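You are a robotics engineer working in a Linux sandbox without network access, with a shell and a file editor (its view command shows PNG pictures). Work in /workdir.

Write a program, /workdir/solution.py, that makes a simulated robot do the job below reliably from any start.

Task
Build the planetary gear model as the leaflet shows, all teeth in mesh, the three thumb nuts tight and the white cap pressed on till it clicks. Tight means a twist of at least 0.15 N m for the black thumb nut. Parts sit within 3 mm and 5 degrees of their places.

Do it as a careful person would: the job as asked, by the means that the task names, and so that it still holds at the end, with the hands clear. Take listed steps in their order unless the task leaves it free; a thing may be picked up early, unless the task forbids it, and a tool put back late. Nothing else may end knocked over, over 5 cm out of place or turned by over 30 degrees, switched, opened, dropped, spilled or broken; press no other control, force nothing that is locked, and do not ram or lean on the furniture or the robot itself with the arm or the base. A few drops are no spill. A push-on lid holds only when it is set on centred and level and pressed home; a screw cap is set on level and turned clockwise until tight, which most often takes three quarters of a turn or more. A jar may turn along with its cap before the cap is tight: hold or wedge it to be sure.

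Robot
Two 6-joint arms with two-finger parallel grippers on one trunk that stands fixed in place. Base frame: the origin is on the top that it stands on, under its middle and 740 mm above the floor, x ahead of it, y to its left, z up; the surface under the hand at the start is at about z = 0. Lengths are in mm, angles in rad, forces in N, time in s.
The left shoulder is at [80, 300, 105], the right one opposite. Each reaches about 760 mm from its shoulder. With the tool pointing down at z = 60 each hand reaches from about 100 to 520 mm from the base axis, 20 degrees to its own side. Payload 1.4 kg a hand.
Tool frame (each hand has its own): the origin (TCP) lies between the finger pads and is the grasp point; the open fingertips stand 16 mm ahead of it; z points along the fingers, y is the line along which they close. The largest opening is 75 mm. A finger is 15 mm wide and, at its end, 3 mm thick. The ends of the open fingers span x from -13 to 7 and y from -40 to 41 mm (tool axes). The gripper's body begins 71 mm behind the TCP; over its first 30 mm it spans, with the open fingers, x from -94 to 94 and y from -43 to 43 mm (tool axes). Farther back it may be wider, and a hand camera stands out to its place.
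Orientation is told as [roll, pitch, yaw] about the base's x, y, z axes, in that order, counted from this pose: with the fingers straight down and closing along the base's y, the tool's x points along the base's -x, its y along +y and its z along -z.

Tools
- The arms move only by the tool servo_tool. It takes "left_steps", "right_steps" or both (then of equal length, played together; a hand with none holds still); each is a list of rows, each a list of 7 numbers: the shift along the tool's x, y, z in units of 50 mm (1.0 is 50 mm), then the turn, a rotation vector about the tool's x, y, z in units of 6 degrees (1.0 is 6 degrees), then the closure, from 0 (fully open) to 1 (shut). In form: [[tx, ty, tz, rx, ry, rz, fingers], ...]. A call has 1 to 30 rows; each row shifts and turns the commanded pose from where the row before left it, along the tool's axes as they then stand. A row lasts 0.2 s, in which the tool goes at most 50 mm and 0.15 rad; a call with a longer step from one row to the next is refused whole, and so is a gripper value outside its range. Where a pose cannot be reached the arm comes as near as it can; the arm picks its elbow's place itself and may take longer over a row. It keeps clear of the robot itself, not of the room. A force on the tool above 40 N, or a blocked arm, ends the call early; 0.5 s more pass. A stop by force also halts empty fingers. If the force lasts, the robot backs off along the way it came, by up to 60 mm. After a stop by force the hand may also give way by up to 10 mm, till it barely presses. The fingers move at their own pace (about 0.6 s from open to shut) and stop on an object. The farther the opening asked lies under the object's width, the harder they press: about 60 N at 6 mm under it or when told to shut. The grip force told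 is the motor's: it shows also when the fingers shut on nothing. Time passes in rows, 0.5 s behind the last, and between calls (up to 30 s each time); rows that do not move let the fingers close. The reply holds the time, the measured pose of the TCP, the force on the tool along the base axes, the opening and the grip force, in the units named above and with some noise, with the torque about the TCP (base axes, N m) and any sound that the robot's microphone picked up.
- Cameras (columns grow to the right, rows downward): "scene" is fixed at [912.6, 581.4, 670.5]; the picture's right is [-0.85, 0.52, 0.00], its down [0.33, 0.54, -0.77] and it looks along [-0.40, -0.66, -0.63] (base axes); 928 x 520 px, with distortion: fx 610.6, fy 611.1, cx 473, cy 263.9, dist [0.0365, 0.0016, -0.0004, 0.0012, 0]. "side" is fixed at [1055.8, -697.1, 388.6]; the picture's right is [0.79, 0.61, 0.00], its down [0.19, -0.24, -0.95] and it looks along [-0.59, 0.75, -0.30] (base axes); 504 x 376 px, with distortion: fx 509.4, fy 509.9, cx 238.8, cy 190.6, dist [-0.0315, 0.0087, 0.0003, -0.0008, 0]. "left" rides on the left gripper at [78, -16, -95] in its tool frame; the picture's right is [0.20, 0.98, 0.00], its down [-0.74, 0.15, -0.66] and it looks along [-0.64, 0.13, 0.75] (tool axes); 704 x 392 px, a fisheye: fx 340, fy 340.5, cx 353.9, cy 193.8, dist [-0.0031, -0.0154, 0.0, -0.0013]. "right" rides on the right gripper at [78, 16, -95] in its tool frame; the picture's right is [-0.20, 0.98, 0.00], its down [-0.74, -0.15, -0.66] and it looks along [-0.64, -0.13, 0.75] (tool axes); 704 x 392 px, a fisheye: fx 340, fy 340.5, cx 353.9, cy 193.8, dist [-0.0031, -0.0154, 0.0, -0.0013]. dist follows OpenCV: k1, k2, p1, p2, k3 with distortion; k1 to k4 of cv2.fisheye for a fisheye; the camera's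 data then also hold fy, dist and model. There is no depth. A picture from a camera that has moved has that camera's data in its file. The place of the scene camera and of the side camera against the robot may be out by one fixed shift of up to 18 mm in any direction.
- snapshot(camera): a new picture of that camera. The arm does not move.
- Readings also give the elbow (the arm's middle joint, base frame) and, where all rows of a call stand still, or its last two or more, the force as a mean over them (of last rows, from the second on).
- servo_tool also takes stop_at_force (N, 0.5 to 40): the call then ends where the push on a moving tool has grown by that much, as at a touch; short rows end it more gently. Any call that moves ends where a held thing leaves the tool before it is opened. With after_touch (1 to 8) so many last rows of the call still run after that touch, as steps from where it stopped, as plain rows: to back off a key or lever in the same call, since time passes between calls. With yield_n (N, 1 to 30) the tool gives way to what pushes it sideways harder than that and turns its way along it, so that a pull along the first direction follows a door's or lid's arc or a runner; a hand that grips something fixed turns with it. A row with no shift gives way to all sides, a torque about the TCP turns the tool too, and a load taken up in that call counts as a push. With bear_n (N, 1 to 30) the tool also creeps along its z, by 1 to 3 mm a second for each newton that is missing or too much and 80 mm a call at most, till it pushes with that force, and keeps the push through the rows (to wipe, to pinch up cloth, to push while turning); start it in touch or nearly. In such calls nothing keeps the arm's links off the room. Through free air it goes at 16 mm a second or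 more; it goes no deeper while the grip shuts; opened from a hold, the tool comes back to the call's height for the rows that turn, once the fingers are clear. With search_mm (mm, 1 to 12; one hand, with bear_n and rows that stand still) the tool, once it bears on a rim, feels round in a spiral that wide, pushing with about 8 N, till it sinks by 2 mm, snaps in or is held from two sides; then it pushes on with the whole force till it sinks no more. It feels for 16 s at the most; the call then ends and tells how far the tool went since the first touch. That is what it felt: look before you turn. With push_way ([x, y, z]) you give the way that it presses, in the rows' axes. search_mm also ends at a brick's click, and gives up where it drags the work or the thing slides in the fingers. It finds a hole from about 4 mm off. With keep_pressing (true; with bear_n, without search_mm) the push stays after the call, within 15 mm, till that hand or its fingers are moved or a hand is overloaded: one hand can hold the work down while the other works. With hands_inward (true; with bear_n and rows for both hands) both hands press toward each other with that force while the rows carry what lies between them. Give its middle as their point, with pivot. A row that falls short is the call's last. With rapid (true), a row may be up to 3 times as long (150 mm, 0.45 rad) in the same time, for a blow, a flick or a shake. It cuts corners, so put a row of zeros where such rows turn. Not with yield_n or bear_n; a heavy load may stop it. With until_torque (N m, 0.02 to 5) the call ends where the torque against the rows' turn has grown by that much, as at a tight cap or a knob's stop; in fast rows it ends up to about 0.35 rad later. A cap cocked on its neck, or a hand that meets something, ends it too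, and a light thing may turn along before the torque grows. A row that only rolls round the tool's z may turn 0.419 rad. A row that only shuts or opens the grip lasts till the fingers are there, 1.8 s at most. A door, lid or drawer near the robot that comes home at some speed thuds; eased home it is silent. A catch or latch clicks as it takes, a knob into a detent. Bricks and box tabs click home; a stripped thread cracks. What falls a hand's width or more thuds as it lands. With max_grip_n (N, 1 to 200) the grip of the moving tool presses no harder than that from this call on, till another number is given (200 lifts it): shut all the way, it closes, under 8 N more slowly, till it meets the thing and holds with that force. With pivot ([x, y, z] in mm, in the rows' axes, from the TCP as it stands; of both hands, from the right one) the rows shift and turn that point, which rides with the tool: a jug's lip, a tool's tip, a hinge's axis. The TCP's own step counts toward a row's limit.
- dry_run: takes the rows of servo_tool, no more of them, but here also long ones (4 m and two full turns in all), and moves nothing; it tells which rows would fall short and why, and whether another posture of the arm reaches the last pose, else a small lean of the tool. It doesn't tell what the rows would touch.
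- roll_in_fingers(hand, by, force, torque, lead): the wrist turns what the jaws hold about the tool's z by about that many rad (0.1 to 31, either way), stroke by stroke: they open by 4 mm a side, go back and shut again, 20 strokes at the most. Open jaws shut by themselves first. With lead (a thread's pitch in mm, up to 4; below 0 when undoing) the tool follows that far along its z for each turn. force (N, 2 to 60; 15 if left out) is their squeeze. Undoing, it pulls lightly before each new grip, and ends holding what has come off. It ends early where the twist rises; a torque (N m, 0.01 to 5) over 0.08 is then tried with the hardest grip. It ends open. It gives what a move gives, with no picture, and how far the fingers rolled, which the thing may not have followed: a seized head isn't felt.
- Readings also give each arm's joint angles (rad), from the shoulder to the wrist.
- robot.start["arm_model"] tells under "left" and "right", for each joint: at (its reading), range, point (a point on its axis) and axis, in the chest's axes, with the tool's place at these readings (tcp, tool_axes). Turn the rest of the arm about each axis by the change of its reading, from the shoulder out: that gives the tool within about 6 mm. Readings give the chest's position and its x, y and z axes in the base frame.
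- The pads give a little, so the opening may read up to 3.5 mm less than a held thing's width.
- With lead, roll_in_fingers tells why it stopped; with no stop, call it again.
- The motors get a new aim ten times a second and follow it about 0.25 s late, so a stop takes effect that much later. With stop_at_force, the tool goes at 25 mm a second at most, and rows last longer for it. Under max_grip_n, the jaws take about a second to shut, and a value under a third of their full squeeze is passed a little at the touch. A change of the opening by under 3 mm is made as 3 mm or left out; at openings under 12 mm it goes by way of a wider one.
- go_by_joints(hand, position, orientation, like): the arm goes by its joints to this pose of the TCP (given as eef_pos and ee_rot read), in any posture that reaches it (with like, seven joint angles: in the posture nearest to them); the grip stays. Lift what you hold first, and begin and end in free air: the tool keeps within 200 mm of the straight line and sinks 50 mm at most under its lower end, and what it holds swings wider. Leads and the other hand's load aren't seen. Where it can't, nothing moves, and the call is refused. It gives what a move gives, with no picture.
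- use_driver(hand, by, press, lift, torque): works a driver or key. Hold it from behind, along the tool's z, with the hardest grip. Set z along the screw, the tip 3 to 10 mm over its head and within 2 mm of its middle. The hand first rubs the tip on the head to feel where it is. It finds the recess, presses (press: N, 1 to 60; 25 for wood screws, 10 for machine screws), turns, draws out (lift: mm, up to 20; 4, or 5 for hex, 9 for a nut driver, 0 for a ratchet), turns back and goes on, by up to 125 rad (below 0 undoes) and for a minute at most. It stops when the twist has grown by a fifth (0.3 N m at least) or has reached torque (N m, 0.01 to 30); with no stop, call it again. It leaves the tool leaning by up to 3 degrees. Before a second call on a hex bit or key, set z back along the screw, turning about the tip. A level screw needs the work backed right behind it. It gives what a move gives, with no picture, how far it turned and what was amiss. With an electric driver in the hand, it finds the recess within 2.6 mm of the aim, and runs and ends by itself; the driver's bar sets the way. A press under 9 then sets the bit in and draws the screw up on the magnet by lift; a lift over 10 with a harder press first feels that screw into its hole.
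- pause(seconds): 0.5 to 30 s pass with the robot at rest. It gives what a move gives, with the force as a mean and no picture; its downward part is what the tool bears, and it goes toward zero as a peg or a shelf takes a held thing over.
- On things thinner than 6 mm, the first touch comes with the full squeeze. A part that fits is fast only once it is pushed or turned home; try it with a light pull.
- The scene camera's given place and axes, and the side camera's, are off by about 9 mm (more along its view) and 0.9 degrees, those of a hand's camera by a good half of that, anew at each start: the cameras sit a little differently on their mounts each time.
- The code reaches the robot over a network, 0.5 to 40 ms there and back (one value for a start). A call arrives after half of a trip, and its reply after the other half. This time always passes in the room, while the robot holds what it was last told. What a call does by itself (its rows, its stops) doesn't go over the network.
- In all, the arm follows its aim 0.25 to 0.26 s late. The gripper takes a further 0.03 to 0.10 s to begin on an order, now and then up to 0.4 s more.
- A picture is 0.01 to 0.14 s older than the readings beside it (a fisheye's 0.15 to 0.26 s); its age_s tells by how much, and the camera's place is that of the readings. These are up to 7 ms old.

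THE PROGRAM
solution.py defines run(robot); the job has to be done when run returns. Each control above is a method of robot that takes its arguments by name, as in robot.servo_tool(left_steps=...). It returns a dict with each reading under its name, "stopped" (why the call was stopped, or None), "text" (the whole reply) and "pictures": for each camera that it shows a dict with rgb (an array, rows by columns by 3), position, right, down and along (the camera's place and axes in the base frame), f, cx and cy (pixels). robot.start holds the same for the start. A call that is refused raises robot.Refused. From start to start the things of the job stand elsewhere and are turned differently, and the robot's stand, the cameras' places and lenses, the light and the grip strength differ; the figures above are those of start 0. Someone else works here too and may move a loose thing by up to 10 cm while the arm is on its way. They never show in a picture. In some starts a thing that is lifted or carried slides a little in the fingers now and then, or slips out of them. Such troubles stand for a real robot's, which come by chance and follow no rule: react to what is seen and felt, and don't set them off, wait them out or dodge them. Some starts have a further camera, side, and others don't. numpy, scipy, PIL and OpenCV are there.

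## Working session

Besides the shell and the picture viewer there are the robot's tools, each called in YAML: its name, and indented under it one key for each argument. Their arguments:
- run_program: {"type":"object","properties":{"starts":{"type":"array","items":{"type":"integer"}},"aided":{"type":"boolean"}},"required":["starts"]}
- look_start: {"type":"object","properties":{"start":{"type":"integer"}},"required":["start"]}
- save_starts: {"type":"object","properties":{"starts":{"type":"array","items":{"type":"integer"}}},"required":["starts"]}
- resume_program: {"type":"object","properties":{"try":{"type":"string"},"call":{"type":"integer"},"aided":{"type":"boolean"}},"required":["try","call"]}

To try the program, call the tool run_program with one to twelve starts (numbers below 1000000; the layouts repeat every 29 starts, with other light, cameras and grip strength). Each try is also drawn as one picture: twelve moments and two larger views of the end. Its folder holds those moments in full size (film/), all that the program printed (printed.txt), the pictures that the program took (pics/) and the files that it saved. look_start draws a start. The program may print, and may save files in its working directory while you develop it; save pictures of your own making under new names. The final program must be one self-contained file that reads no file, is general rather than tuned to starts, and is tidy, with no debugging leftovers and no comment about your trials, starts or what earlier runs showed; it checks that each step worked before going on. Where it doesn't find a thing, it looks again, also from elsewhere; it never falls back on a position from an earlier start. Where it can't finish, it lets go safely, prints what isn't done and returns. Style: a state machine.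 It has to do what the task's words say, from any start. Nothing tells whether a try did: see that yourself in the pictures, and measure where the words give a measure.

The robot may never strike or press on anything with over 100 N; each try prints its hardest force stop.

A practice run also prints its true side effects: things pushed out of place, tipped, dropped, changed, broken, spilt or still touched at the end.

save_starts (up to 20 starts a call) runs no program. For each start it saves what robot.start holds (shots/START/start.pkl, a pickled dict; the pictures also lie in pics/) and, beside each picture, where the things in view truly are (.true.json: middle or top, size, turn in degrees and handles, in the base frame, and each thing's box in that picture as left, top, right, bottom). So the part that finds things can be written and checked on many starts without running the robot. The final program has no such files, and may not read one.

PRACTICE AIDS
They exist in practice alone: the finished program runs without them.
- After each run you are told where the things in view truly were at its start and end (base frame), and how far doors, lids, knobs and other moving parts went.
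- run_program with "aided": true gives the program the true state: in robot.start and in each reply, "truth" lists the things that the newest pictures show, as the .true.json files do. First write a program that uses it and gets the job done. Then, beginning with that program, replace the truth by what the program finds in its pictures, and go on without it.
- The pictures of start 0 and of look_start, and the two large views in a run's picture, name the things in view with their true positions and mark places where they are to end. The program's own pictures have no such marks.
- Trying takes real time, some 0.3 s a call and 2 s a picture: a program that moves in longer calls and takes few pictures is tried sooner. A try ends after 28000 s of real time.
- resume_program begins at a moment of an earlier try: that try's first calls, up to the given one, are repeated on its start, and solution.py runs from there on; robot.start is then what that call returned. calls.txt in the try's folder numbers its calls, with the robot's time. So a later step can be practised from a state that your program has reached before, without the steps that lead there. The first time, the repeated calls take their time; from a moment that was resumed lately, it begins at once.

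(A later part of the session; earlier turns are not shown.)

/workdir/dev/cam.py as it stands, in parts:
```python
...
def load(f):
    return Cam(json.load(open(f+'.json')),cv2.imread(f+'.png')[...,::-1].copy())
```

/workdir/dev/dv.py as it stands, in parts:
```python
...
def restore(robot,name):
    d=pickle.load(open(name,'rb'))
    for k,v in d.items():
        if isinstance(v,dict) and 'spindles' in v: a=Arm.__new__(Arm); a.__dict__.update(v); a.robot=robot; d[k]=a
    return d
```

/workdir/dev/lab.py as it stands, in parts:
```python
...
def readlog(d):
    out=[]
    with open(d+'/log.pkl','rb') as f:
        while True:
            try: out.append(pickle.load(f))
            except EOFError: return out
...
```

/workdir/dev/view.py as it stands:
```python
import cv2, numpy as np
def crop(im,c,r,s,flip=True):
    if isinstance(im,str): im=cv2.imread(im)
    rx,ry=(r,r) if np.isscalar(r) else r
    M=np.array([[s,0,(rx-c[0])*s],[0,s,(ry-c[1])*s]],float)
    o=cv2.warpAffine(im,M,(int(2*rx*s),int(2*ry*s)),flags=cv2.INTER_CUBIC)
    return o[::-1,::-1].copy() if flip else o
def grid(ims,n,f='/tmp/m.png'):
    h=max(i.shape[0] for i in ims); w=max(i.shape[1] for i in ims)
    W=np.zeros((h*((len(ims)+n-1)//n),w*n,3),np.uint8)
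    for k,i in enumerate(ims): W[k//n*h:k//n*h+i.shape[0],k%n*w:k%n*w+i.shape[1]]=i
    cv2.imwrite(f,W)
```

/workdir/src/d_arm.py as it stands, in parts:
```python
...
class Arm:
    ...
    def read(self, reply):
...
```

```bash
cd /workdir/runs/013_start0; python3 -c "
import sys; sys.path.insert(0,'/workdir/dev')
from view import *
ims=[cv2.imread(f) for f in ['v006_near.jpg','v007_grip.jpg','v010_low.jpg','v011_in.jpg','v012_end.jpg','v027_in.jpg']]
grid([i[100:600,400:1000] for i in ims],3)"; cat ../../dev/lab.py; ls -la --time-style=full-iso | head -50
```

```text
import numpy as np, pickle, time, atexit
from kin import *
np.set_printoptions(precision=3,suppress=True,linewidth=170)
class Log:
    """wraps the robot, keeps every reply"""
    def __init__(s,robot):
        s.r=robot; s.start=robot.start; s.Refused=robot.Refused; s.f=open('log.pkl','wb'); s.n=0
        s.add('start',{},robot.start)
    def add(s,name,kw,o):
        pickle.dump((s.n,name,kw,o),s.f); s.f.flush(); s.n+=1
    def __getattr__(s,name):
        def f(**kw):
            o=getattr(s.r,name)(**kw); s.add(name,kw,o); return o
        return f
def readlog(d):
    out=[]
    with open(d+'/log.pkl','rb') as f:
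        while True:
            try: out.append(pickle.load(f))
            except EOFError: return out
class A:
    def __init__(s,robot,h,start=None):
        s.r=robot;s.h=h;s.k=Kin(start or robot.start,h); s.take(robot.start); s.cp,s.cR=s.p.copy(),s.R.copy(); s.g=0; s.qc=s.k.ik(s.cp,s.cR)[0]
    def take(s,o):
        s.o=o; s.p=np.array(o[s.h+'_eef_pos']); s.R=rpy(o[s.h+'_ee_rot']); s.q=np.array(o[s.h+'_joint angles'])[J6]; s.F=np.array(o[s.h+'_force']); s.M=np.array(o[s.h+'_moment']); s.w=o[s.h+'_gripper_width']
    def play(s,poses,g=None,**kw):
        if g is not None: s.g=g
        rows=[];p,R=s.cp,s.cR
        for p1,R1 in poses:
            rows.append([float(x) for x in np.r_[R.T@(p1-p)/50,logm(R.T@R1)/np.radians(6),s.g]]); p,R=p1,R1
        o=s.r.servo_tool(**{s.h+'_steps':rows},**kw); s.take(o); s.cp,s.cR=np.array(p,float),R; s.qc=s.k.ik(p,R,s.qc)[0]
        if o['stopped'] or 'reach' in o['text']: print('!!',o['stopped'],[l for l in o['text'].split('\n') if 'reach' in l])
        return o
    def line(s,p,R,g=None,step=30,extra=0,**kw):
        p=np.array(p,float); rv=logm(s.cR.T@R)
        n=int(max(1,np.ceil(np.linalg.norm(p-s.cp)/step),np.ceil(np.linalg.norm(rv)/0.12)))
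        return s.play([(s.cp+(p-s.cp)*i/n,s.cR@expm(rv*i/n)) for i in range(1,n+1)]+[(p,R)]*extra,g,**kw)
    def go(s,p,tilt,turn=0,g=None,**kw):
        p=np.array(p,float); return s.line(p,s.k.down(p,np.radians(tilt),np.radians(turn)),g,**kw)
    def joints(s,q,n=1,extra=0,**kw):
        return s.play([s.k.fk(s.qc+(q-s.qc)*i/n) for i in range(1,n+1)]+[s.k.fk(q)]*extra,**kw)
    def snap(s): return s.r.snapshot(camera=s.h)['pictures'][s.h]
    def show(s,t=''): print(t,s.h,'cmd',s.cp,'err',s.p-s.cp,'dq',(s.q-s.qc)*1000,'F',s.F,'w',s.w)
total 29860
drwxr-xr-x  4 agent agent     4096 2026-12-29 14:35:38.375783466 +0000 .
drwxr-xr-x 19 agent agent     4096 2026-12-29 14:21:20.799747294 +0000 ..
-rw-r--r--  1 agent agent     7012 1970-01-01 00:00:00.000000000 +0000 calls.txt
drwxr-xr-x  2 agent agent     4096 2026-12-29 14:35:38.247783460 +0000 film
-rw-r--r--  1 agent agent  1720738 1970-01-01 00:00:00.000000000 +0000 film.png
-rw-r--r--  1 agent agent 23408388 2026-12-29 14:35:14.236142278 +0000 log.pkl
drwxr-xr-x  2 agent agent     4096 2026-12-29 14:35:10.034537702 +0000 pics
-rw-r--r--  1 agent agent     5342 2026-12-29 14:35:14.271782449 +0000 printed.txt
-rw-r--r--  1 agent agent     1732 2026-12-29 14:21:20.808349864 +0000 solution.py
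-rw-r--r--  1 agent agent   214225 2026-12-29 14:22:58.677034145 +0000 v001_.jpg
-rw-r--r--  1 agent agent   203899 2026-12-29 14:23:03.035751607 +0000 v002_.jpg
-rw-r--r--  1 agent agent   220953 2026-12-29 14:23:07.540756935 +0000 v003_.jpg
-rw-r--r--  1 agent agent   205644 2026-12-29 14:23:11.580772485 +0000 v004_.jpg
-rw-r--r--  1 agent agent   195183 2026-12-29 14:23:16.908046015 +0000 v005_far.jpg
-rw-r--r--  1 agent agent   191943 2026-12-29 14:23:22.284347360 +0000 v006_near.jpg
-rw-r--r--  1 agent agent   185735 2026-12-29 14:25:50.235758659 +0000 v007_grip.jpg
-rw-r--r--  1 agent agent   190556 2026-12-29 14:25:56.607758928 +0000 v008_lift.jpg
-rw-r--r--  1 agent agent   215609 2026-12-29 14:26:06.083759327 +0000 v009_high.jpg
-rw-r--r--  1 agent agent   208767 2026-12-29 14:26:27.364547460 +0000 v010_low.jpg
-rw-r--r--  1 agent agent   207284 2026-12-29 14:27:10.540869972 +0000 v011_in.jpg
-rw-r--r--  1 agent agent   203871 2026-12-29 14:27:19.631762429 +0000 v012_end.jpg
-rw-r--r--  1 agent agent   185728 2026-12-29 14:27:25.175762663 +0000 v013_far.jpg
-rw-r--r--  1 agent agent   187280 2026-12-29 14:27:29.692370210 +0000 v014_near.jpg
-rw-r--r--  1 agent agent   185391 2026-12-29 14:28:33.603765549 +0000 v015_grip.jpg
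-rw-r--r--  1 agent agent   187141 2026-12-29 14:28:38.219765744 +0000 v016_lift.jpg
-rw-r--r--  1 agent agent   210729 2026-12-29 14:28:47.793224782 +0000 v017_high.jpg
-rw-r--r--  1 agent agent   211197 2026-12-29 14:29:08.453997160 +0000 v018_low.jpg
-rw-r--r--  1 agent agent   210950 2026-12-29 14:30:13.379769758 +0000 v019_in.jpg
-rw-r--r--  1 agent agent   204260 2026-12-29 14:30:21.543770102 +0000 v020_end.jpg
-rw-r--r--  1 agent agent   180237 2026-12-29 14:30:27.523953255 +0000 v021_far.jpg
-rw-r--r--  1 agent agent   168882 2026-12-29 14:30:32.339989620 +0000 v022_near.jpg
-rw-r--r--  1 agent agent   169060 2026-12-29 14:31:56.368388032 +0000 v023_grip.jpg
-rw-r--r--  1 agent agent   183163 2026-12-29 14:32:01.689213397 +0000 v024_lift.jpg
-rw-r--r--  1 agent agent   211808 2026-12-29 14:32:12.117537826 +0000 v025_high.jpg
-rw-r--r--  1 agent agent   209274 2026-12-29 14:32:43.557248104 +0000 v026_low.jpg
-rw-r--r--  1 agent agent   208240 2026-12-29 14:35:10.359782284 +0000 v027_in.jpg
```

View /tmp/m.png

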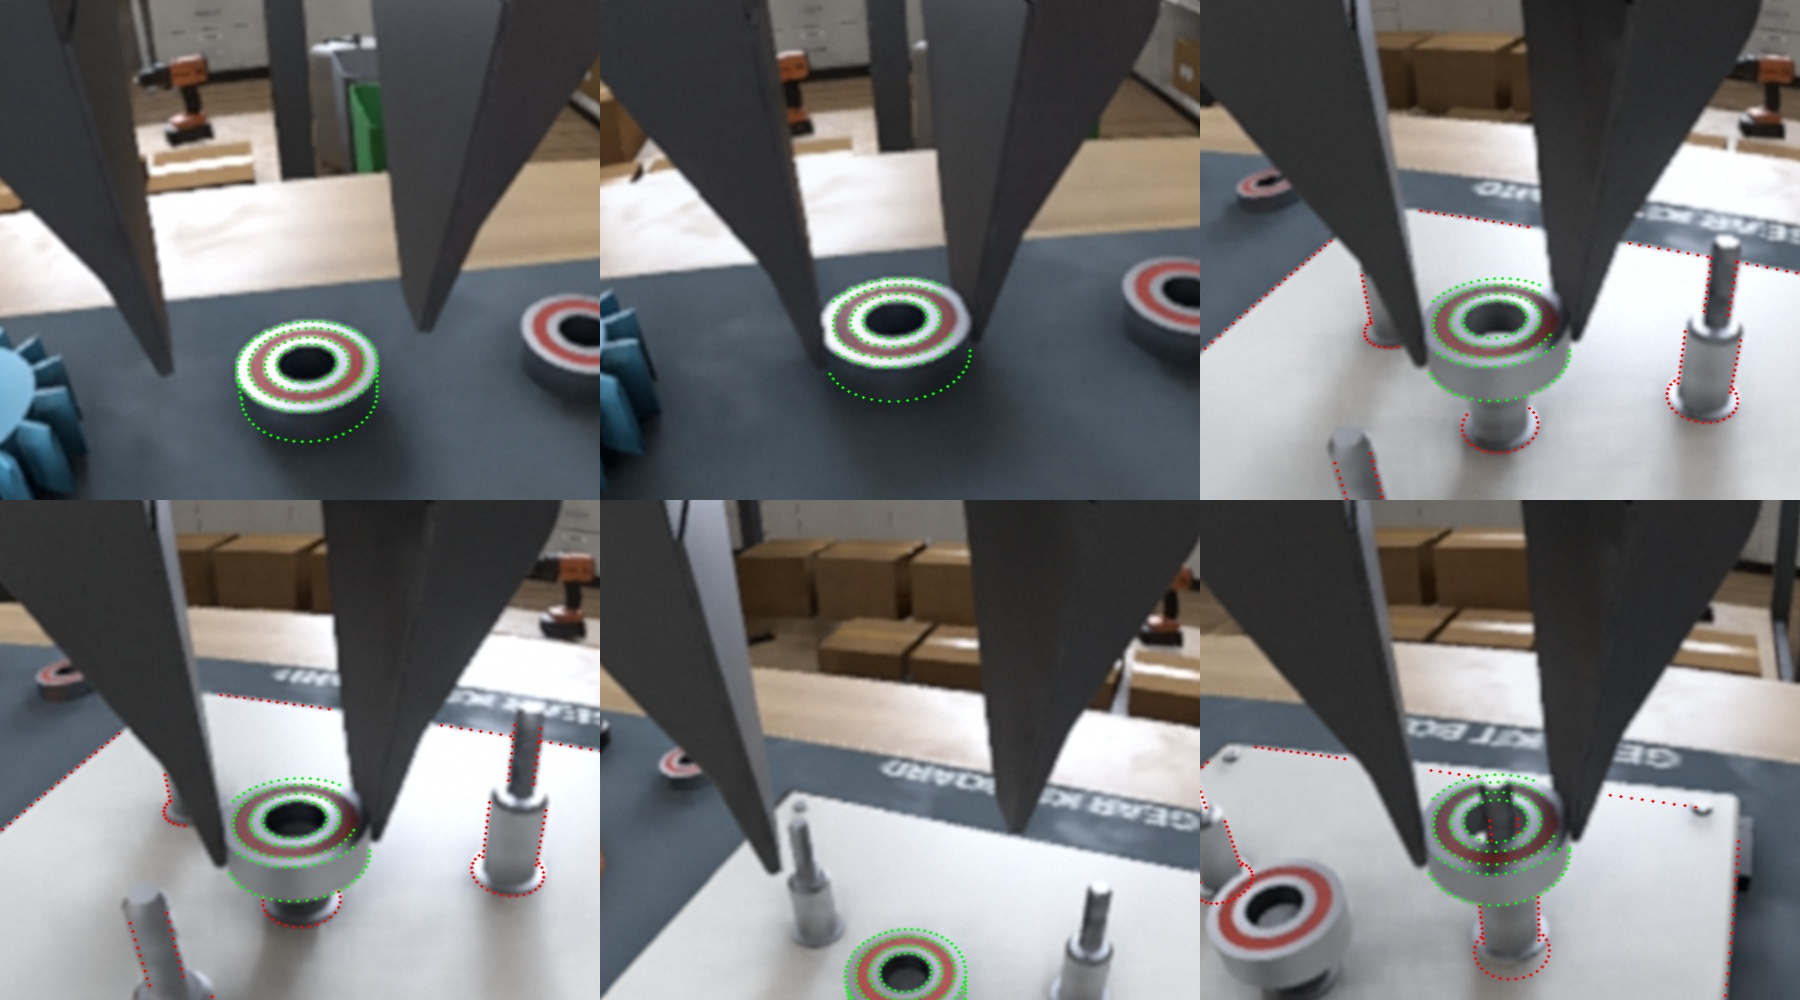

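```bash
cd /workdir/runs/013_start0; cat > /tmp/a.py <<'E'
import sys; sys.path.insert(0,'/workdir/dev')
from ex import *
L=readlog('.')
d=restore(None,'/workdir/runs/012_start0/s.pkl'); a=d['right']
print(a.limits.T); print(a.pivots, a.spindles, a.tip, a.zero)
for n,name,kw,o in L[205:]:
    if name=='snapshot': print(n,'snap'); continue
    a.read(o); T=a.tool
    print(n,name[:5],len(kw.get('right_steps',[])),'q',np.round(a.joints*1000).astype(int),T[:3,3],'F',a.force,o['stopped'],[l[:100] for l in o['text'].split('\n') if 'reach' in l or 'lean' in l])
E
python3 /tmp/a.py
```

```text
[[-2.58 -1.54  0.03 -1.54  0.03 -2.06]
 [ 3.02  2.06  3.05  1.54  3.11  2.06]]
[[  60.  -300.1   64.2]
 [  80.  -299.9  105.1]
 [ 193.4 -298.7  343.5]
 [ 444.9 -296.2  362.6]
 [ 484.1 -295.8  288.4]
 [ 444.4 -295.6  253.3]] [[ 0.    0.    1.  ]
 [-0.01  1.    0.  ]
 [-0.01  1.    0.  ]
 [-0.01  1.    0.  ]
 [-1.   -0.01  0.  ]
 [-0.    0.02 -1.  ]] [[  -1.     -0.     -0.    399.8 ]
 [  -0.      1.      0.02 -293.4 ]
 [   0.      0.02   -1.    122.5 ]
 [   0.      0.      0.      1.  ]] [0.01 0.44 1.29 1.41 1.55 0.01]
205 servo 18 q [ 510  976  489 1438 1553  -66] [481.06 -58.29  99.11] F [-2.7 -1.9 -1.8] None []
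206 pause 0 q [ 510  976  489 1438 1553  -66] [481.05 -58.2   99.12] F [-3.8 -2.1 -1.7] None []
207 snap
208 servo 2 q [ 510 1019  431 1466 1567  -66] [483.7  -59.6   93.08] F [-1.8 -1.1 -1.8] None []
209 servo 2 q [ 509 1046  381 1496 1573  -59] [483.77 -60.4   91.96] F [-4.5 -3.1 -2.5] None []
210 servo 2 q [ 509  960  529 1401 1574  -59] [485.23 -60.08  97.2 ] F [9.6 5.1 6.5] None []
211 servo 2 q [ 509  974  510 1414 1573  -59] [485.01 -60.17  95.45] F [-6.5 -3.  -3. ] None []
212 servo 2 q [ 510  971  517 1411 1574  -59] [484.21 -59.7   94.94] F [-4.6 -2.7 -2.4] None []
213 servo 2 q [ 510  985  494 1425 1574  -59] [484.58 -59.92  93.62] F [-5.6 -3.3 -3.6] None []
214 servo 2 q [ 510  993  485 1434 1574  -59] [483.67 -60.29  92.1 ] F [-9.5 -5.8 -4.3] None []
215 servo 2 q [ 509  993  478 1431 1574  -59] [485.49 -59.63  93.92] F [-1.7 -1.  -1.8] None []
216 servo 2 q [ 511  997  476 1438 1574  -59] [483.8  -59.87  92.21] F [-3.7 -1.4 -2.6] None []
217 servo 2 q [ 511  987  508 1430 1574  -59] [481.24 -61.23  88.8 ] F [-2.9 -1.1 -2. ] None []
218 servo 8 q [ 509  932  726 1273 1573  -59] [481.88 -61.76  60.98] F [7.7 4.2 1.3] None []
219 servo 2 q [ 508  931  721 1276 1571  -59] [482.35 -61.7   62.78] F [2.7 1.6 1.4] None []
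220 pause 0 q [ 508  931  723 1275 1571  -59] [482.27 -61.74  62.65] F [2.3 1.8 0.6] None []
221 snap
222 servo 2 q [ 508  986  607 1342 1571  -59] [485.34 -59.95  65.32] F [-7.6 -4.4 -4.3] None []
223 servo 2 q [ 508 1044  499 1417 1571  -59] [484.32 -60.48  64.07] F [-5.9 -3.5 -3.7] None []
224 servo 2 q [ 508 1038  496 1415 1571  -59] [485.62 -60.    68.05] F [-2.3 -0.7 -0.5] None []
225 servo 2 q [ 508 1044  494 1422 1571  -56] [484.08 -60.5   65.55] F [-2.5 -1.1  0.1] None []
226 servo 2 q [ 508 1053  477 1431 1571  -56] [484.21 -60.3   65.14] F [-2.7 -1.4 -0.6] None []
227 servo 2 q [ 507 1066  433 1450 1571  -56] [486.3  -59.59  69.92] F [0.8 1.2 0.7] None []
228 servo 2 q [ 507 1110  363 1490 1571  -52] [486.   -59.6   65.53] F [6.  3.3 0. ] None []
229 servo 2 q [ 508 1070  449 1430 1571  -54] [487.86 -58.07  64.26] F [3.4 2.4 1.8] None []
230 servo 2 q [ 508 1083  435 1453 1571  -54] [484.68 -60.02  61.18] F [ 1.2  0.5 -2.1] None []
231 servo 2 q [ 506 1065  485 1431 1562  -52] [482.36 -60.79  57.68] F [-0.1 -0.9 -1.1] None []
232 servo 2 q [ 505 1058  496 1424 1560  -56] [482.67 -61.07  58.15] F [ 1.   0.6 -2.5] None []
233 servo 2 q [ 504 1055  501 1421 1560  -56] [482.75 -61.34  58.25] F [ 0.6  1.6 -1.5] None []
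234 servo 2 q [ 504 1037  539 1400 1560  -54] [481.9  -61.67  57.59] F [ 0.7 -0.3  0.8] None []
235 servo 2 q [ 508 1035  541 1399 1564  -56] [481.42 -60.87  57.86] F [ 1.8  1.2 -0.5] None []
236 servo 2 q [ 506 1051  510 1415 1564  -54] [482.65 -60.73  58.19] F [-2.2 -1.4 -3.1] None []
237 servo 2 q [ 508 1053  496 1418 1562  -56] [483.27 -59.21  60.38] F [-1.1 -0.9 -2.6] None []
238 servo 2 q [ 511 1079  431 1464 1564  -56] [481.77 -58.73  63.76] F [-0.4 -0.9 -1. ] None []
239 servo 2 q [ 510 1104  337 1506 1569  -56] [485.65 -58.23  74.65] F [-6.9 -2.5 -1.3] None []
240 servo 2 q [ 509 1061  426 1450 1569  -56] [486.74 -57.79  73.88] F [7.  2.9 4.6] None []
241 servo 2 q [ 508 1105  346 1508 1569  -56] [484.51 -59.94  71.95] F [1.2 0.6 0.3] None []
242 servo 2 q [ 508 1051  438 1443 1569  -56] [487.18 -58.43  75.66] F [1.5 1.3 0.4] None []
243 servo 2 q [ 508 1072  403 1471 1569  -65] [485.86 -59.61  74.25] F [0.7 0.6 0.4] None []
244 servo 2 q [ 508 1089  378 1488 1569  -59] [484.86 -59.78  72.01] F [-2.7 -1.8 -0.8] None []
245 servo 2 q [ 506 1018  520 1400 1569  -59] [485.85 -60.12  71.63] F [-6.4 -3.1 -2.5] None []
246 servo 2 q [ 506 1026  496 1414 1564  -59] [485.8  -59.29  73.66] F [-7.1 -3.9 -3. ] None []
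247 servo 11 q [ 506 1026  529 1396 1564  -59] [484.88 -60.33  65.3 ] F [-0.1  0.6  1.5] None []
248 servo 10 q [ 506 1014  553 1381 1564  -59] [484.65 -60.31  65.06] F [1.9 1.4 4.2] None []
249 servo 14 q [ 507  976  630 1333 1566  -59] [483.86 -60.16  64.5 ] F [-0.2 -0.3  6. ] None []
250 pause 0 q [ 507  976  628 1333 1566  -59] [483.94 -60.12  64.55] F [-0.1 -0.2  6. ] None []
251 snap
252 servo 4 q [ 507  981  639 1330 1566  -59] [482.83 -61.19  59.66] F [1.7 1.2 2.6] None []
```

```bash
cd /workdir/runs; for d in 008_* 009_* 012_*; do echo $d; ls -la --time-style=full-iso $d | grep -E "solution.py|printed|log.pkl|film.png" | awk '{print $7,$9}' | tr '\n' ' '; tail -1 $d/calls.txt; done; nproc; free -g; uptime
```

```text
008_start0
00:00:00.000000000 film.png 13:48:10.690177042 log.pkl 13:48:10.691663355 printed.txt 13:45:09.107428414 solution.py 182 172.4 s servo_tool
008_start11
00:00:00.000000000 film.png 13:48:02.550933290 log.pkl 13:48:02.551663012 printed.txt 13:45:09.104951332 solution.py 182 169.1 s servo_tool
008_start5
00:00:00.000000000 film.png 13:48:02.020165680 log.pkl 13:48:02.023662989 printed.txt 13:45:06.428286447 solution.py 182 170.5 s servo_tool
009_start0
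00:00:00.000000000 film.png 13:50:12.491668492 log.pkl 13:50:12.491668492 printed.txt 13:49:40.730072113 solution.py 20 19.9 s snapshot
009_start1
00:00:00.000000000 film.png 13:50:11.479668450 log.pkl 13:50:11.479668450 printed.txt 13:49:40.723534958 solution.py 20 19.8 s snapshot
009_start2
00:00:00.000000000 film.png 13:50:12.575668496 log.pkl 13:50:12.575668496 printed.txt 13:49:40.994256162 solution.py 20 19.9 s snapshot
009_start3
00:00:00.000000000 film.png 13:50:12.311668485 log.pkl 13:50:12.311668485 printed.txt 13:49:40.858122465 solution.py 20 19.5 s snapshot
012_start0
00:00:00.000000000 film.png 14:07:15.063711623 log.pkl 14:07:04.180326586 printed.txt 14:05:35.683964619 solution.py 72 126.4 s snapshot
2
               total        used        free      shared  buff/cache   available
Mem:               3           0           3           0           0           3
Swap:              0           0           0
 14:37:05 up  2:06,  0 users,  load average: 0.11, 0.11, 0.03
```

View /workdir/runs/013_start0/film.png

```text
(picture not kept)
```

```bash
cd /workdir; ls runs/013_start0/film runs/013_start0/pics | head -40; python3 -c "
import json
for t in json.load(open('shots/0/pics/000_scene.true.json')) if True else []:
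    print(t)
" 2>&1 | cut -c1-400 | head -30; ls shots/0/pics
```

```text
runs/013_start0/film:
00_45s.png
01_67s.png
02_87s.png
03_104s.png
04_133s.png
05_158s.png
06_185s.png
07_219s.png
08_257s.png
09_301s.png
10_352s.png
11_411s.png

runs/013_start0/pics:
092_side.json
092_side.png
095_right.json
095_right.png
099_right.json
099_right.png
102_right.json
102_right.png
106_right.json
106_right.png
109_right.json
109_right.png
116_right.json
116_right.png
148_right.json
148_right.png
152_right.json
152_right.png
155_right.json
155_right.png
166_right.json
166_right.png
177_right.json
177_right.png
182_right.json
time_s
things
000_left.json
000_left.png
000_left.true.json
000_right.json
000_right.png
000_right.true.json
000_scene.json
000_scene.png
000_scene.true.json
000_side.json
000_side.png
000_side.true.json
```

```bash
cd /workdir; python3 -c "
import json
for t in json.load(open('shots/0/pics/000_scene.true.json'))['things']:
    print(t)
" 2>&1 | cut -c1-420; python3 -c "
import sys; sys.path.insert(0,'/workdir/dev')
from view import *
im=cv2.imread('runs/013_start0/film/11_411s.png'); print(im.shape)
im0=cv2.imread('runs/013_start0/film/04_133s.png')
grid([crop(im0,(520,285),(100,70),4,False),crop(im,(520,285),(100,70),4,False)],2)"
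```

```text
{'name': 'sealed bearing', 'centre': [555.0, 125.0, 13.0], 'size': [28.0, 28.0, 8.0], 'yaw': 90.0, 'tilt': 0, 'foot_top_z': [9.0, 17.0], 'box': [509, 347, 530, 367]}
{'name': 'sealed bearing', 'centre': [555.0, -240.0, 13.0], 'size': [28.0, 28.0, 8.0], 'yaw': 90.0, 'tilt': 0, 'foot_top_z': [9.0, 17.0], 'box': [395, 219, 411, 231]}
{'name': 'sealed bearing', 'centre': [555.0, -300.0, 13.0], 'size': [28.0, 28.0, 8.0], 'yaw': 90.0, 'tilt': 0, 'foot_top_z': [9.0, 17.0], 'box': [381, 202, 397, 214]}
{'name': 'sealed bearing', 'centre': [555.0, -360.0, 13.0], 'size': [28.0, 28.0, 8.0], 'yaw': 90.0, 'tilt': 0, 'foot_top_z': [9.0, 17.0], 'box': [368, 188, 383, 199]}
{'name': 'sun gear', 'centre': [375.0, 135.0, 39.0], 'size': [51.0, 50.0, 60.0], 'yaw': 90.0, 'tilt': 0, 'foot_top_z': [9.0, 69.0], 'box': [604, 286, 640, 329]}
{'name': 'planet gear', 'centre': [370.0, -170.0, 18.0], 'size': [51.0, 50.0, 17.0], 'yaw': 90.0, 'tilt': 0, 'foot_top_z': [9.0, 26.0], 'box': [497, 201, 525, 223]}
{'name': 'planet gear', 'centre': [455.0, -170.0, 18.0], 'size': [51.0, 50.0, 17.0], 'yaw': 90.0, 'tilt': 0, 'foot_top_z': [9.0, 26.0], 'box': [457, 214, 486, 238]}
{'name': 'planet gear', 'centre': [540.0, -170.0, 18.0], 'size': [51.0, 50.0, 17.0], 'yaw': 90.0, 'tilt': 0, 'foot_top_z': [9.0, 26.0], 'box': [415, 228, 444, 254]}
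{'name': 'ring gear', 'centre': [415.0, -312.0, 19.0], 'size': [156.0, 155.0, 19.0], 'yaw': 90.0, 'tilt': 0, 'foot_top_z': [9.0, 28.0], 'box': [411, 158, 492, 209]}
{'name': 'planet carrier', 'centre': [394.0, 275.0, 20.0], 'size': [97.0, 86.0, 6.0], 'yaw': 90.0, 'tilt': 0, 'foot_top_z': [17.0, 23.0], 'box': [636, 364, 710, 419]}
{'name': 'hand wheel', 'centre': [470.0, 140.0, 16.0], 'size': [54.0, 54.0, 14.0], 'yaw': 90.0, 'tilt': 0, 'foot_top_z': [9.0, 23.0], 'box': [555, 324, 594, 357]}
{'name': 'black thumb nut', 'centre': [555.0, 195.0, 16.0], 'size': [24.0, 24.0, 14.0], 'yaw': 90.0, 'tilt': 0, 'foot_top_z': [9.0, 23.0], 'box': [540, 380, 559, 399]}
{'name': 'black thumb nut', 'centre': [555.0, 255.0, 16.0], 'size': [24.0, 24.0, 14.0], 'yaw': 90.0, 'tilt': 0, 'foot_top_z': [9.0, 23.0], 'box': [569, 412, 589, 432]}
{'name': 'black thumb nut', 'centre': [555.0, 315.0, 16.0], 'size': [24.0, 24.0, 14.0], 'yaw': 90.0, 'tilt': 0, 'foot_top_z': [9.0, 23.0], 'box': [600, 447, 622, 470]}
{'name': 'shaft cap', 'centre': [495.0, 235.0, 16.0], 'size': [20.0, 20.0, 14.0], 'yaw': 90.0, 'tilt': 0, 'foot_top_z': [9.0, 23.0], 'box': [596, 384, 613, 401]}
{'name': 'gear model base', 'centre': [460.0, -20.0, 34.0], 'size': [170.0, 170.0, 49.0], 'yaw': 90.0, 'tilt': 0, 'foot_top_z': [9.0, 58.0], 'box': [445, 231, 591, 327]}
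(400, 640, 3)
```

View /tmp/m.png

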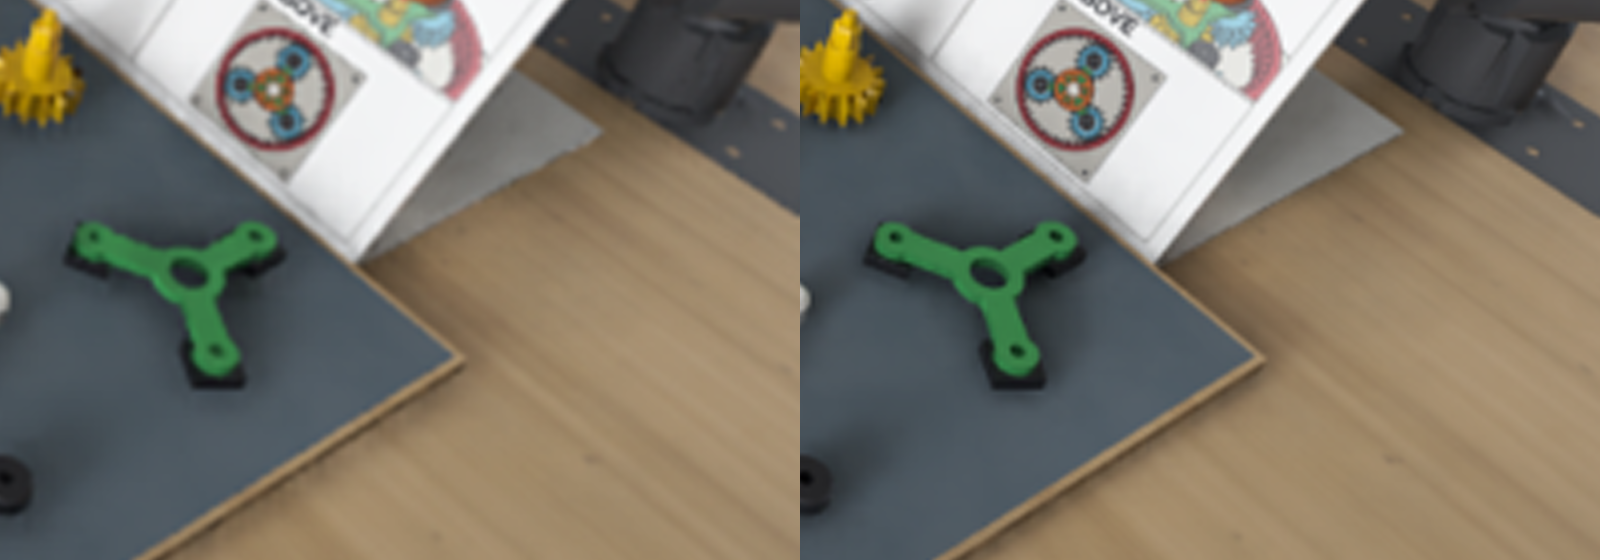

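```bash
cd /workdir; python3 -c "
import sys; sys.path.insert(0,'/workdir/dev')
from view import *
grid([crop('runs/013_start0/film/'+f,(355,215),(70,50),5,False) for f in ('02_87s.png','08_257s.png','10_352s.png','11_411s.png')],2)"
```

```text
(no output)
```

View /tmp/m.png

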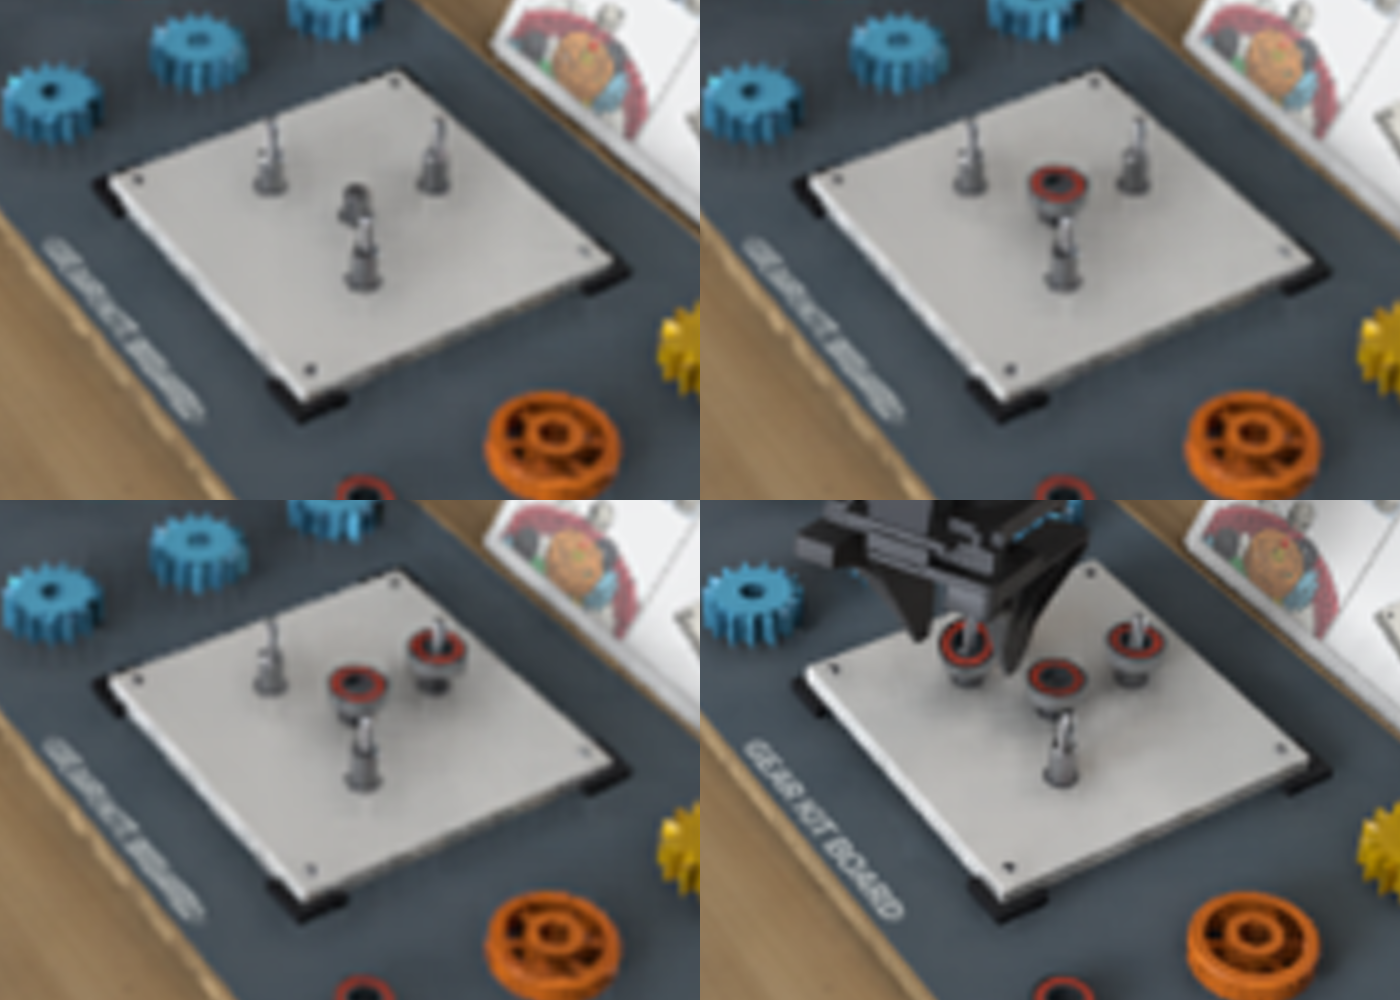

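```bash
cd /workdir/runs/013_start0; sed -i 's/L\[205:\]/L[17:60]/' /tmp/a.py; python3 /tmp/a.py | tail -43; python3 -c "
import sys; sys.path.insert(0,'/workdir/dev')
from view import *
grid([crop('pics/148_right.png',(353,215),(70,45),6),crop('pics/152_right.png',(353,215),(70,45),6)],2)"
```

```text
17 servo 2 q [ 116  947  777 1185 1562  -58] [ 551.65 -244.66   41.5 ] F [2.4 0.8 0.4] None []
18 servo 2 q [ 116  948  775 1185 1557  -58] [ 551.75 -243.84   41.56] F [1.8 1.1 1. ] None []
19 servo 2 q [ 117  950  773 1187 1552  -58] [ 551.63 -242.29   41.5 ] F [-0.8  0.1  0.4] None []
20 pause 0 q [ 117  950  773 1187 1552  -58] [ 551.63 -242.38   41.5 ] F [-1.  -0.4 -1.1] None []
21 snap
22 servo 5 q [ 116  944  816 1147 1553  -59] [ 552.09 -243.11   33.38] F [ 2.6  0.3 -0.4] None []
23 servo 2 q [ 116  944  815 1145 1557  -59] [ 553.14 -243.64   33.57] F [-0.1  0.9 -0.5] None []
24 servo 2 q [ 116  954  812 1146 1557  -65] [ 552.78 -243.86   29.81] F [-2.2 -1.2 -0.4] None []
25 servo 2 q [ 117  954  813 1145 1559  -65] [ 552.88 -243.67   29.37] F [-0.7 -0.4 -0.8] None []
26 servo 2 q [ 117  955  811 1146 1560  -66] [ 552.79 -243.97   29.41] F [-2.3  0.5 -0.9] None []
27 servo 2 q [ 115  953  815 1145 1559  -66] [ 552.52 -244.7    29.4 ] F [ 0.6  0.4 -0.7] None []
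28 servo 2 q [ 115  953  815 1145 1559  -66] [ 552.59 -244.88   29.41] F [2.6 0.9 0.3] None []
29 servo 2 q [ 114  952  818 1143 1559  -65] [ 552.49 -245.18   29.35] F [6.  1.  1.9] None []
30 servo 2 q [ 115  955  810 1147 1559  -65] [ 552.86 -244.68   29.51] F [-3.4  0.7 -1. ] None []
31 servo 2 q [ 116  956  808 1150 1559  -66] [ 552.6  -244.43   29.51] F [-5.  -0.6 -1.9] None []
32 servo 2 q [ 115  951  817 1141 1559  -66] [ 552.97 -244.51   29.65] F [7.8 1.4 0.6] None []
33 servo 2 q [ 115  953  815 1143 1559  -66] [ 552.93 -244.51   29.33] F [6.6 2.1 0.9] None []
34 servo 2 q [ 115  953  815 1143 1559  -66] [ 552.94 -244.78   29.33] F [5.5 1.  2.7] None []
35 servo 2 q [ 115  955  812 1145 1559  -66] [ 553.09 -244.51   29.22] F [ 0.4 -0.5 -0.2] None []
36 servo 2 q [ 118  955  812 1145 1560  -63] [ 553.06 -243.23   29.42] F [2.2 1.3 0.4] None []
37 servo 2 q [ 117  956  810 1146 1559  -65] [ 553.09 -243.85   29.33] F [-1.7 -0.6 -0.2] None []
38 servo 2 q [ 116  957  808 1147 1560  -65] [ 553.21 -244.25   29.36] F [-2.1  0.1 -0.9] None []
39 servo 2 q [ 114  957  807 1148 1559  -68] [ 553.41 -245.09   29.51] F [-3.9  0.1 -0.7] None []
40 servo 2 q [ 114  955  810 1143 1553  -68] [ 553.79 -244.44   29.58] F [-1.6  0.2 -1.1] None []
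41 servo 2 q [ 115  961  799 1152 1557  -65] [ 553.67 -244.36   29.52] F [-1.6  0.4 -0.6] None []
42 servo 2 q [ 115  954  812 1142 1557  -65] [ 553.82 -244.09   29.59] F [-5.5 -0.8 -2.5] None []
43 servo 2 q [ 116  956  810 1145 1557  -65] [ 553.27 -244.01   29.47] F [-1.5 -0.2 -0.4] None []
44 servo 2 q [ 116  957  807 1148 1559  -66] [ 553.32 -244.42   29.6 ] F [-5.  -1.1 -2.6] None []
45 servo 2 q [ 115  949  822 1134 1557  -65] [ 553.76 -244.27   29.68] F [4.2 0.9 0. ] None []
46 servo 2 q [ 116  953  815 1140 1557  -65] [ 553.56 -244.01   29.54] F [-1.8  0.2 -1.3] None []
47 servo 2 q [ 115  956  808 1147 1557  -65] [ 553.36 -244.11   29.56] F [-5.6 -0.3 -2. ] None []
48 servo 8 q [ 115  954  812 1143 1557  -65] [ 553.47 -244.19   29.67] F [-0.7 -0.5 -0.1] None []
49 pause 0 q [ 115  954  812 1143 1557  -65] [ 553.48 -244.28   29.75] F [-1.5 -0.1  0.5] None []
50 snap
51 servo 7 q [ 115 1001  565 1339 1557  -65] [ 553.55 -244.36   69.34] F [-8.7 -0.3 -5.1] None []
52 pause 0 q [ 115 1002  562 1339 1557  -65] [ 553.94 -244.44   69.58] F [-8.5 -0.8 -3.8] None []
53 snap
54 servo 15 q [ 594  962  506 1424 1548  -68] [458.91 -21.38 101.57] F [ 0.2 -0.8 -0.1] None []
55 pause 0 q [ 594  962  506 1424 1548  -68] [458.91 -21.46 101.48] F [-0.7 -0.9  0.4] None []
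56 snap
57 servo 2 q [ 593  979  532 1415 1553  -70] [457.82 -23.58  86.98] F [4.8 2.8 0.6] None []
58 servo 2 q [ 593  969  557 1395 1553  -70] [458.63 -23.06  85.85] F [6.8 4.6 1.7] None []
59 servo 9 q [ 593  923  770 1236 1553  -68] [458.61 -23.11  54.32] F [5.4 4.9 1.2] None []
```

View /tmp/m.png

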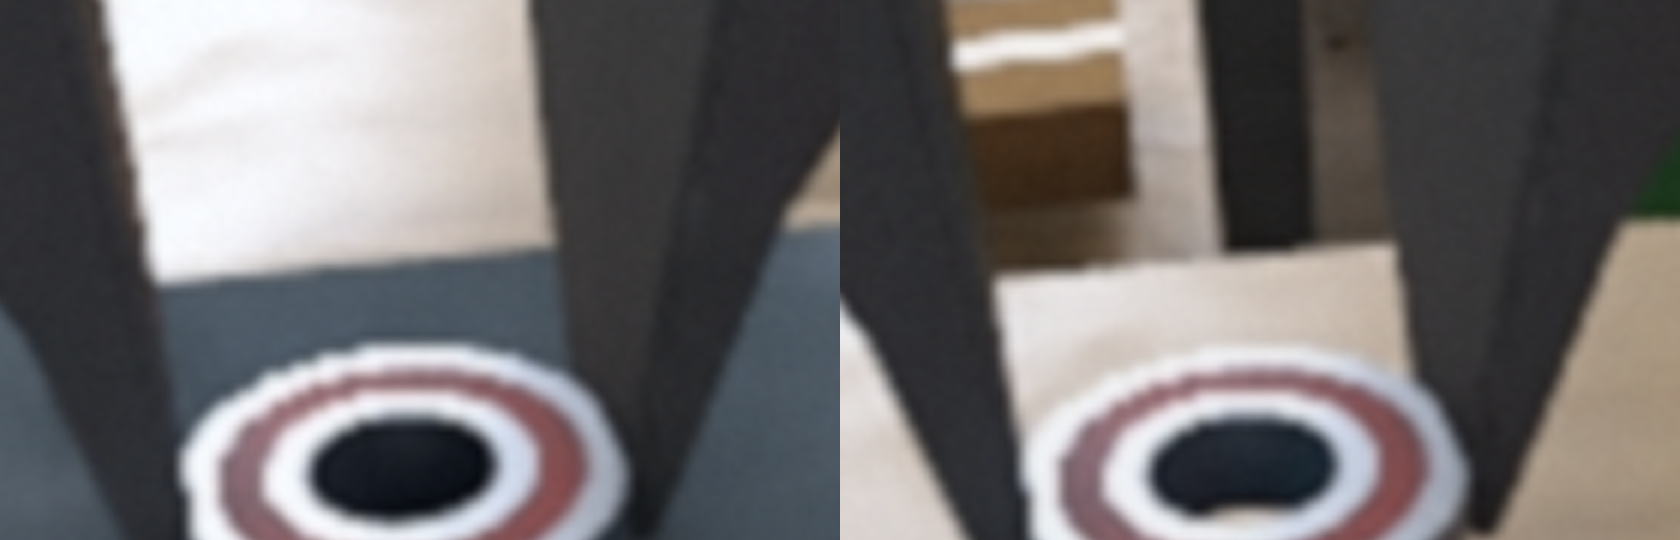

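```bash
cd /workdir; cat runs/012_start0/solution.py; echo; cat runs/012_start0/printed.txt | cut -c1-200; cat runs/010_start0/solution.py; cat runs/010_start0/printed.txt | cut -c1-200; cat runs/011_start0/solution.py
```

```text
import sys; sys.path.insert(0,'/workdir/dev')
from dv import *
def run(robot):
    r=Log(robot); d=restore(r,'/workdir/runs/010_start0/s.pkl'); a=d['right']; b=d['left']
    F=np.array([0,-.35,1.45,1.25,1.57,0])
    def fold(a,az):
        q=F.copy(); a.play([q]); q=q.copy(); q[0]=az; a.play([q,q])
    fold(b,-.9)
    u=np.array([-.493,0,.87])
    def pinch(L): return L@frame(LEAFLET_TOP-10*u+(0,-40,0),turned([0,-29.5*DEG,0])@hand_axes(90*DEG,35*DEG))
    def shift(L0,L1):
        G=pinch(L0); H=frame(65*u)@G; P=pinch(L1)
        q=F.copy(); q[0]=1.5; a.play([q]); a.move(H); a.move(G,stride=15); a.settle(G,2,3,2*DEG)
        a.grip(0,40); print(a.opening,pp(inv(G)@a.tool),a.joints)
        M=frame((L1[0,3]-L0[0,3],0,0))@G
        a.move(raised(M,4),raised(P,4),stride=8); print(a.tool[:3,3]-P[:3,3],a.force,a.joints)
        a.grip(75); a.move(frame(65*u)@P,stride=15); a.play([q]); r.snapshot(camera='scene')
    fold(a,0)
    L0=upright((289,-20,0)); L1=upright((307,100,0)); L2=upright((307,-100,0))
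    shift(L0,L1); shift(L1,L2); shift(L2,L1)
    a.play([F]); a.move(hand((400,-300,140),0,15)); r.snapshot(camera='scene'); r.snapshot(camera='side')
    save('s.pkl',**d)
    for n,name,kw,o in readlog('.'):
        for l in o.get('text','').split('\n'):
            if 'leant' in l or 'reach' in l: print(n,l)

2.8 [-1.4  -0.69 -0.66] r[0.38 0.5  0.14] [ 1.46 -0.42  1.8   1.11  1.92 -0.46]
[ 2.79 -1.05  2.87] [ 1.1 -1.4  0.2] [ 1.43  0.01  1.46  1.    1.89 -0.48]
2.8 [ 0.06 -3.11 -1.59] r[0.41 0.23 0.33] [ 1.43  0.01  1.46  1.    1.9  -0.47]
[-3.5  -4.66  1.77] [ 0.2 -1.8 -2.9] [ 1.22 -0.68  1.89  1.24  1.74 -0.65]
2.8 [-1.83  2.19 -1.34] r[-0.43  0.7  -0.18] [ 1.24 -0.67  1.9   1.22  1.76 -0.63]
[ 2.07 -4.42  1.86] [ 2.  -2.  -0.3] [ 1.43  0.01  1.46  1.02  1.89 -0.47]
import sys; sys.path.insert(0,'/workdir/dev')
from dv import *
def run(robot):
    r=Log(robot); plate=upright((460,-20,18.4)); arms={}
    for side,s in(('right',-1),('left',1)):
        a=arms[side]=Arm(r,side)
        a.move(hand((330,s*400,130),s*20,0),hand((250,s*450,80),s*38,-5))
        print(a.find_fingers(),errs(a))
        a.move(hand((330,s*400,140),s*20,10))
        for p,hd,ln in(((420,230,110),60,20),((470,200,100),85,25),((380,190,120),45,15),((440,180,80),75,12)):
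            a.move(hand((p[0],s*p[1]-(0 if s<0 else 40),p[2]),-s*hd,ln+8)); v=a.look(); t=time.time(); f=a.find_plate(v,plate)
            if f is None: print('none'); show(v,[(PLATE,plate)],'none'); continue
            print('%.2f %d %.1fs'%(f.support,f.count,time.time()-t),pp(f.pose),errs(a),a.joints[0]/DEG); show(v,[(PLATE,f.pose)])
        a.move(hand((400,s*300,140),0,15))
    save('s.pkl',**arms)
True [0. 0. 0.] [0. 0. 0. 0. 0. 0.] | [-1.46 -5.89  4.64] [-0.01  0.1   0.01]
0.89 295 0.3s [460.18 -19.87  18.53] r[0.01 0.   0.03] [-10.65   5.24  -0.84] [-1.5  -1.03 -0.09 -1.08  0.13  1.77] | [-1.36 -5.95  4.64] [-0.04  0.06  0.01] 5.918394094820119
0.90 325 0.1s [459.58 -19.46  19.27] r[ 0.09 -0.08 -0.01] [-13.91  -0.94   1.4 ] [-0.5  -0.03 -0.63 -1.85  0.6   2.73] | [-1.6  -6.04  4.62] [-0.08  0.16  0.1 ] 7.0090599676215
0.88 329 0.1s [461.12 -20.89  18.12] r[-0.03  0.01 -0.15] [-14.13  -4.42   1.3 ] [ 0.08 -0.05 -0.64 -2.08  0.7   3.27] | [-1.57 -6.08  4.61] [-0.1   0.15  0.1 ] 16.709228453025556
0.93 299 0.1s [460.48 -21.17  19.03] r[ 0.07  0.01 -0.16] [-15.09  -5.62   1.13] [ 0.3   0.22 -0.98 -2.07  0.75  3.43] | [-1.52 -6.04  4.62] [-0.08  0.13  0.11] 15.8311743030285
True [-0. -0. -0.] [-0. -0. -0. -0. -0. -0.] | [-6.8   1.09 -1.26] [-0.1   0.16  0.12]
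0.94 289 0.3s [460.36 -19.76  18.76] r[-0.02  0.03  0.06] [-9.49 -1.29 -0.59] [ 0.51 -1.23 -0.36 -1.08  2.67 -1.43] | [-6.85  1.1  -1.26] [-0.1   0.18  0.16] 12.358959274321718
0.94 338 0.1s [459.73 -18.81  18.61] r[0.08 0.09 0.21] [-16.33  -0.36   2.66] [ 0.48  0.61 -1.57 -1.73  2.47 -1.76] | [-6.81  1.04 -1.28] [-0.13  0.17  0.13] 11.330582296449478
0.91 300 0.1s [460.98 -19.29  18.56] r[ 0.06 -0.05  0.09] [-15.68   1.89   2.21] [ 0.85  0.44 -1.37 -1.96  2.48 -1.38] | [-6.79  1.15 -1.29] [-0.07  0.16  0.12] 21.977067755442306
0.93 296 0.1s [459.81 -18.79  18.8 ] r[0.03 0.06 0.19] [-16.37   1.41   1.72] [ 0.8   0.62 -1.67 -1.85  2.47 -1.51] | [-6.71  1.17 -1.29] [-0.07  0.13  0.08] 19.961486906166805
import sys; sys.path.insert(0,'/workdir/dev')
from dv import *
def run(robot):
    r=Log(robot); d=restore(r,'/workdir/runs/010_start0/s.pkl'); a=d['right']; b=d['left']
    b.move(hand((330,400,140),20,5))
    L=upright((289,-20,0)); top=carry(L,LEAFLET_TOP); u=np.array([-.493,0,.87])
    G=frame(top-10*u,turned([0,-29.5*DEG,0])@hand_axes(90*DEG,35*DEG))
    H=frame(65*u)@G; P=frame((-140,20,0))@G
    for T in(H,G,P,frame(65*u)@P): print(a.joints_for(T,a.zero+[-1.4,0,0,0,0,0]),a.room(T))
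    q=a.joints_for(H,a.zero+[-1.4,0,0,0,0,0]); q1=q.copy(); q1[0]=0
    a.play([q1,q1]); a.play([q,q]); a.settle(H,2,3,2*DEG); a.look(); r.snapshot(camera='scene')
    a.move(G,stride=15); a.settle(G,2,3,2*DEG); a.look(); r.snapshot(camera='scene'); print(pp(inv(G)@a.tool))
    a.grip(0,40); print(a.opening,pp(inv(G)@a.tool)); a.look()
    a.move(raised(G,12),stride=5); print(a.tool[:3,3]-G[:3,3],a.force);  r.snapshot(camera='scene'); r.snapshot(camera='side')
    for k in(.33,.66,1):
        T=frame((-140*k,20*k,12))@G; a.move(T,stride=10); print(a.tool[:3,3]-T[:3,3],a.force,a.opening)
    r.snapshot(camera='scene'); r.snapshot(camera='side')
    a.move(P,stride=5); a.grip(75); a.move(frame(65*u)@P,stride=15)
    q=a.aim.copy(); q[0]=0; a.play([q,q]); a.move(hand((400,-300,140),0,15)); r.snapshot(camera='scene'); r.snapshot(camera='side')
    save('s.pkl',**d)
```

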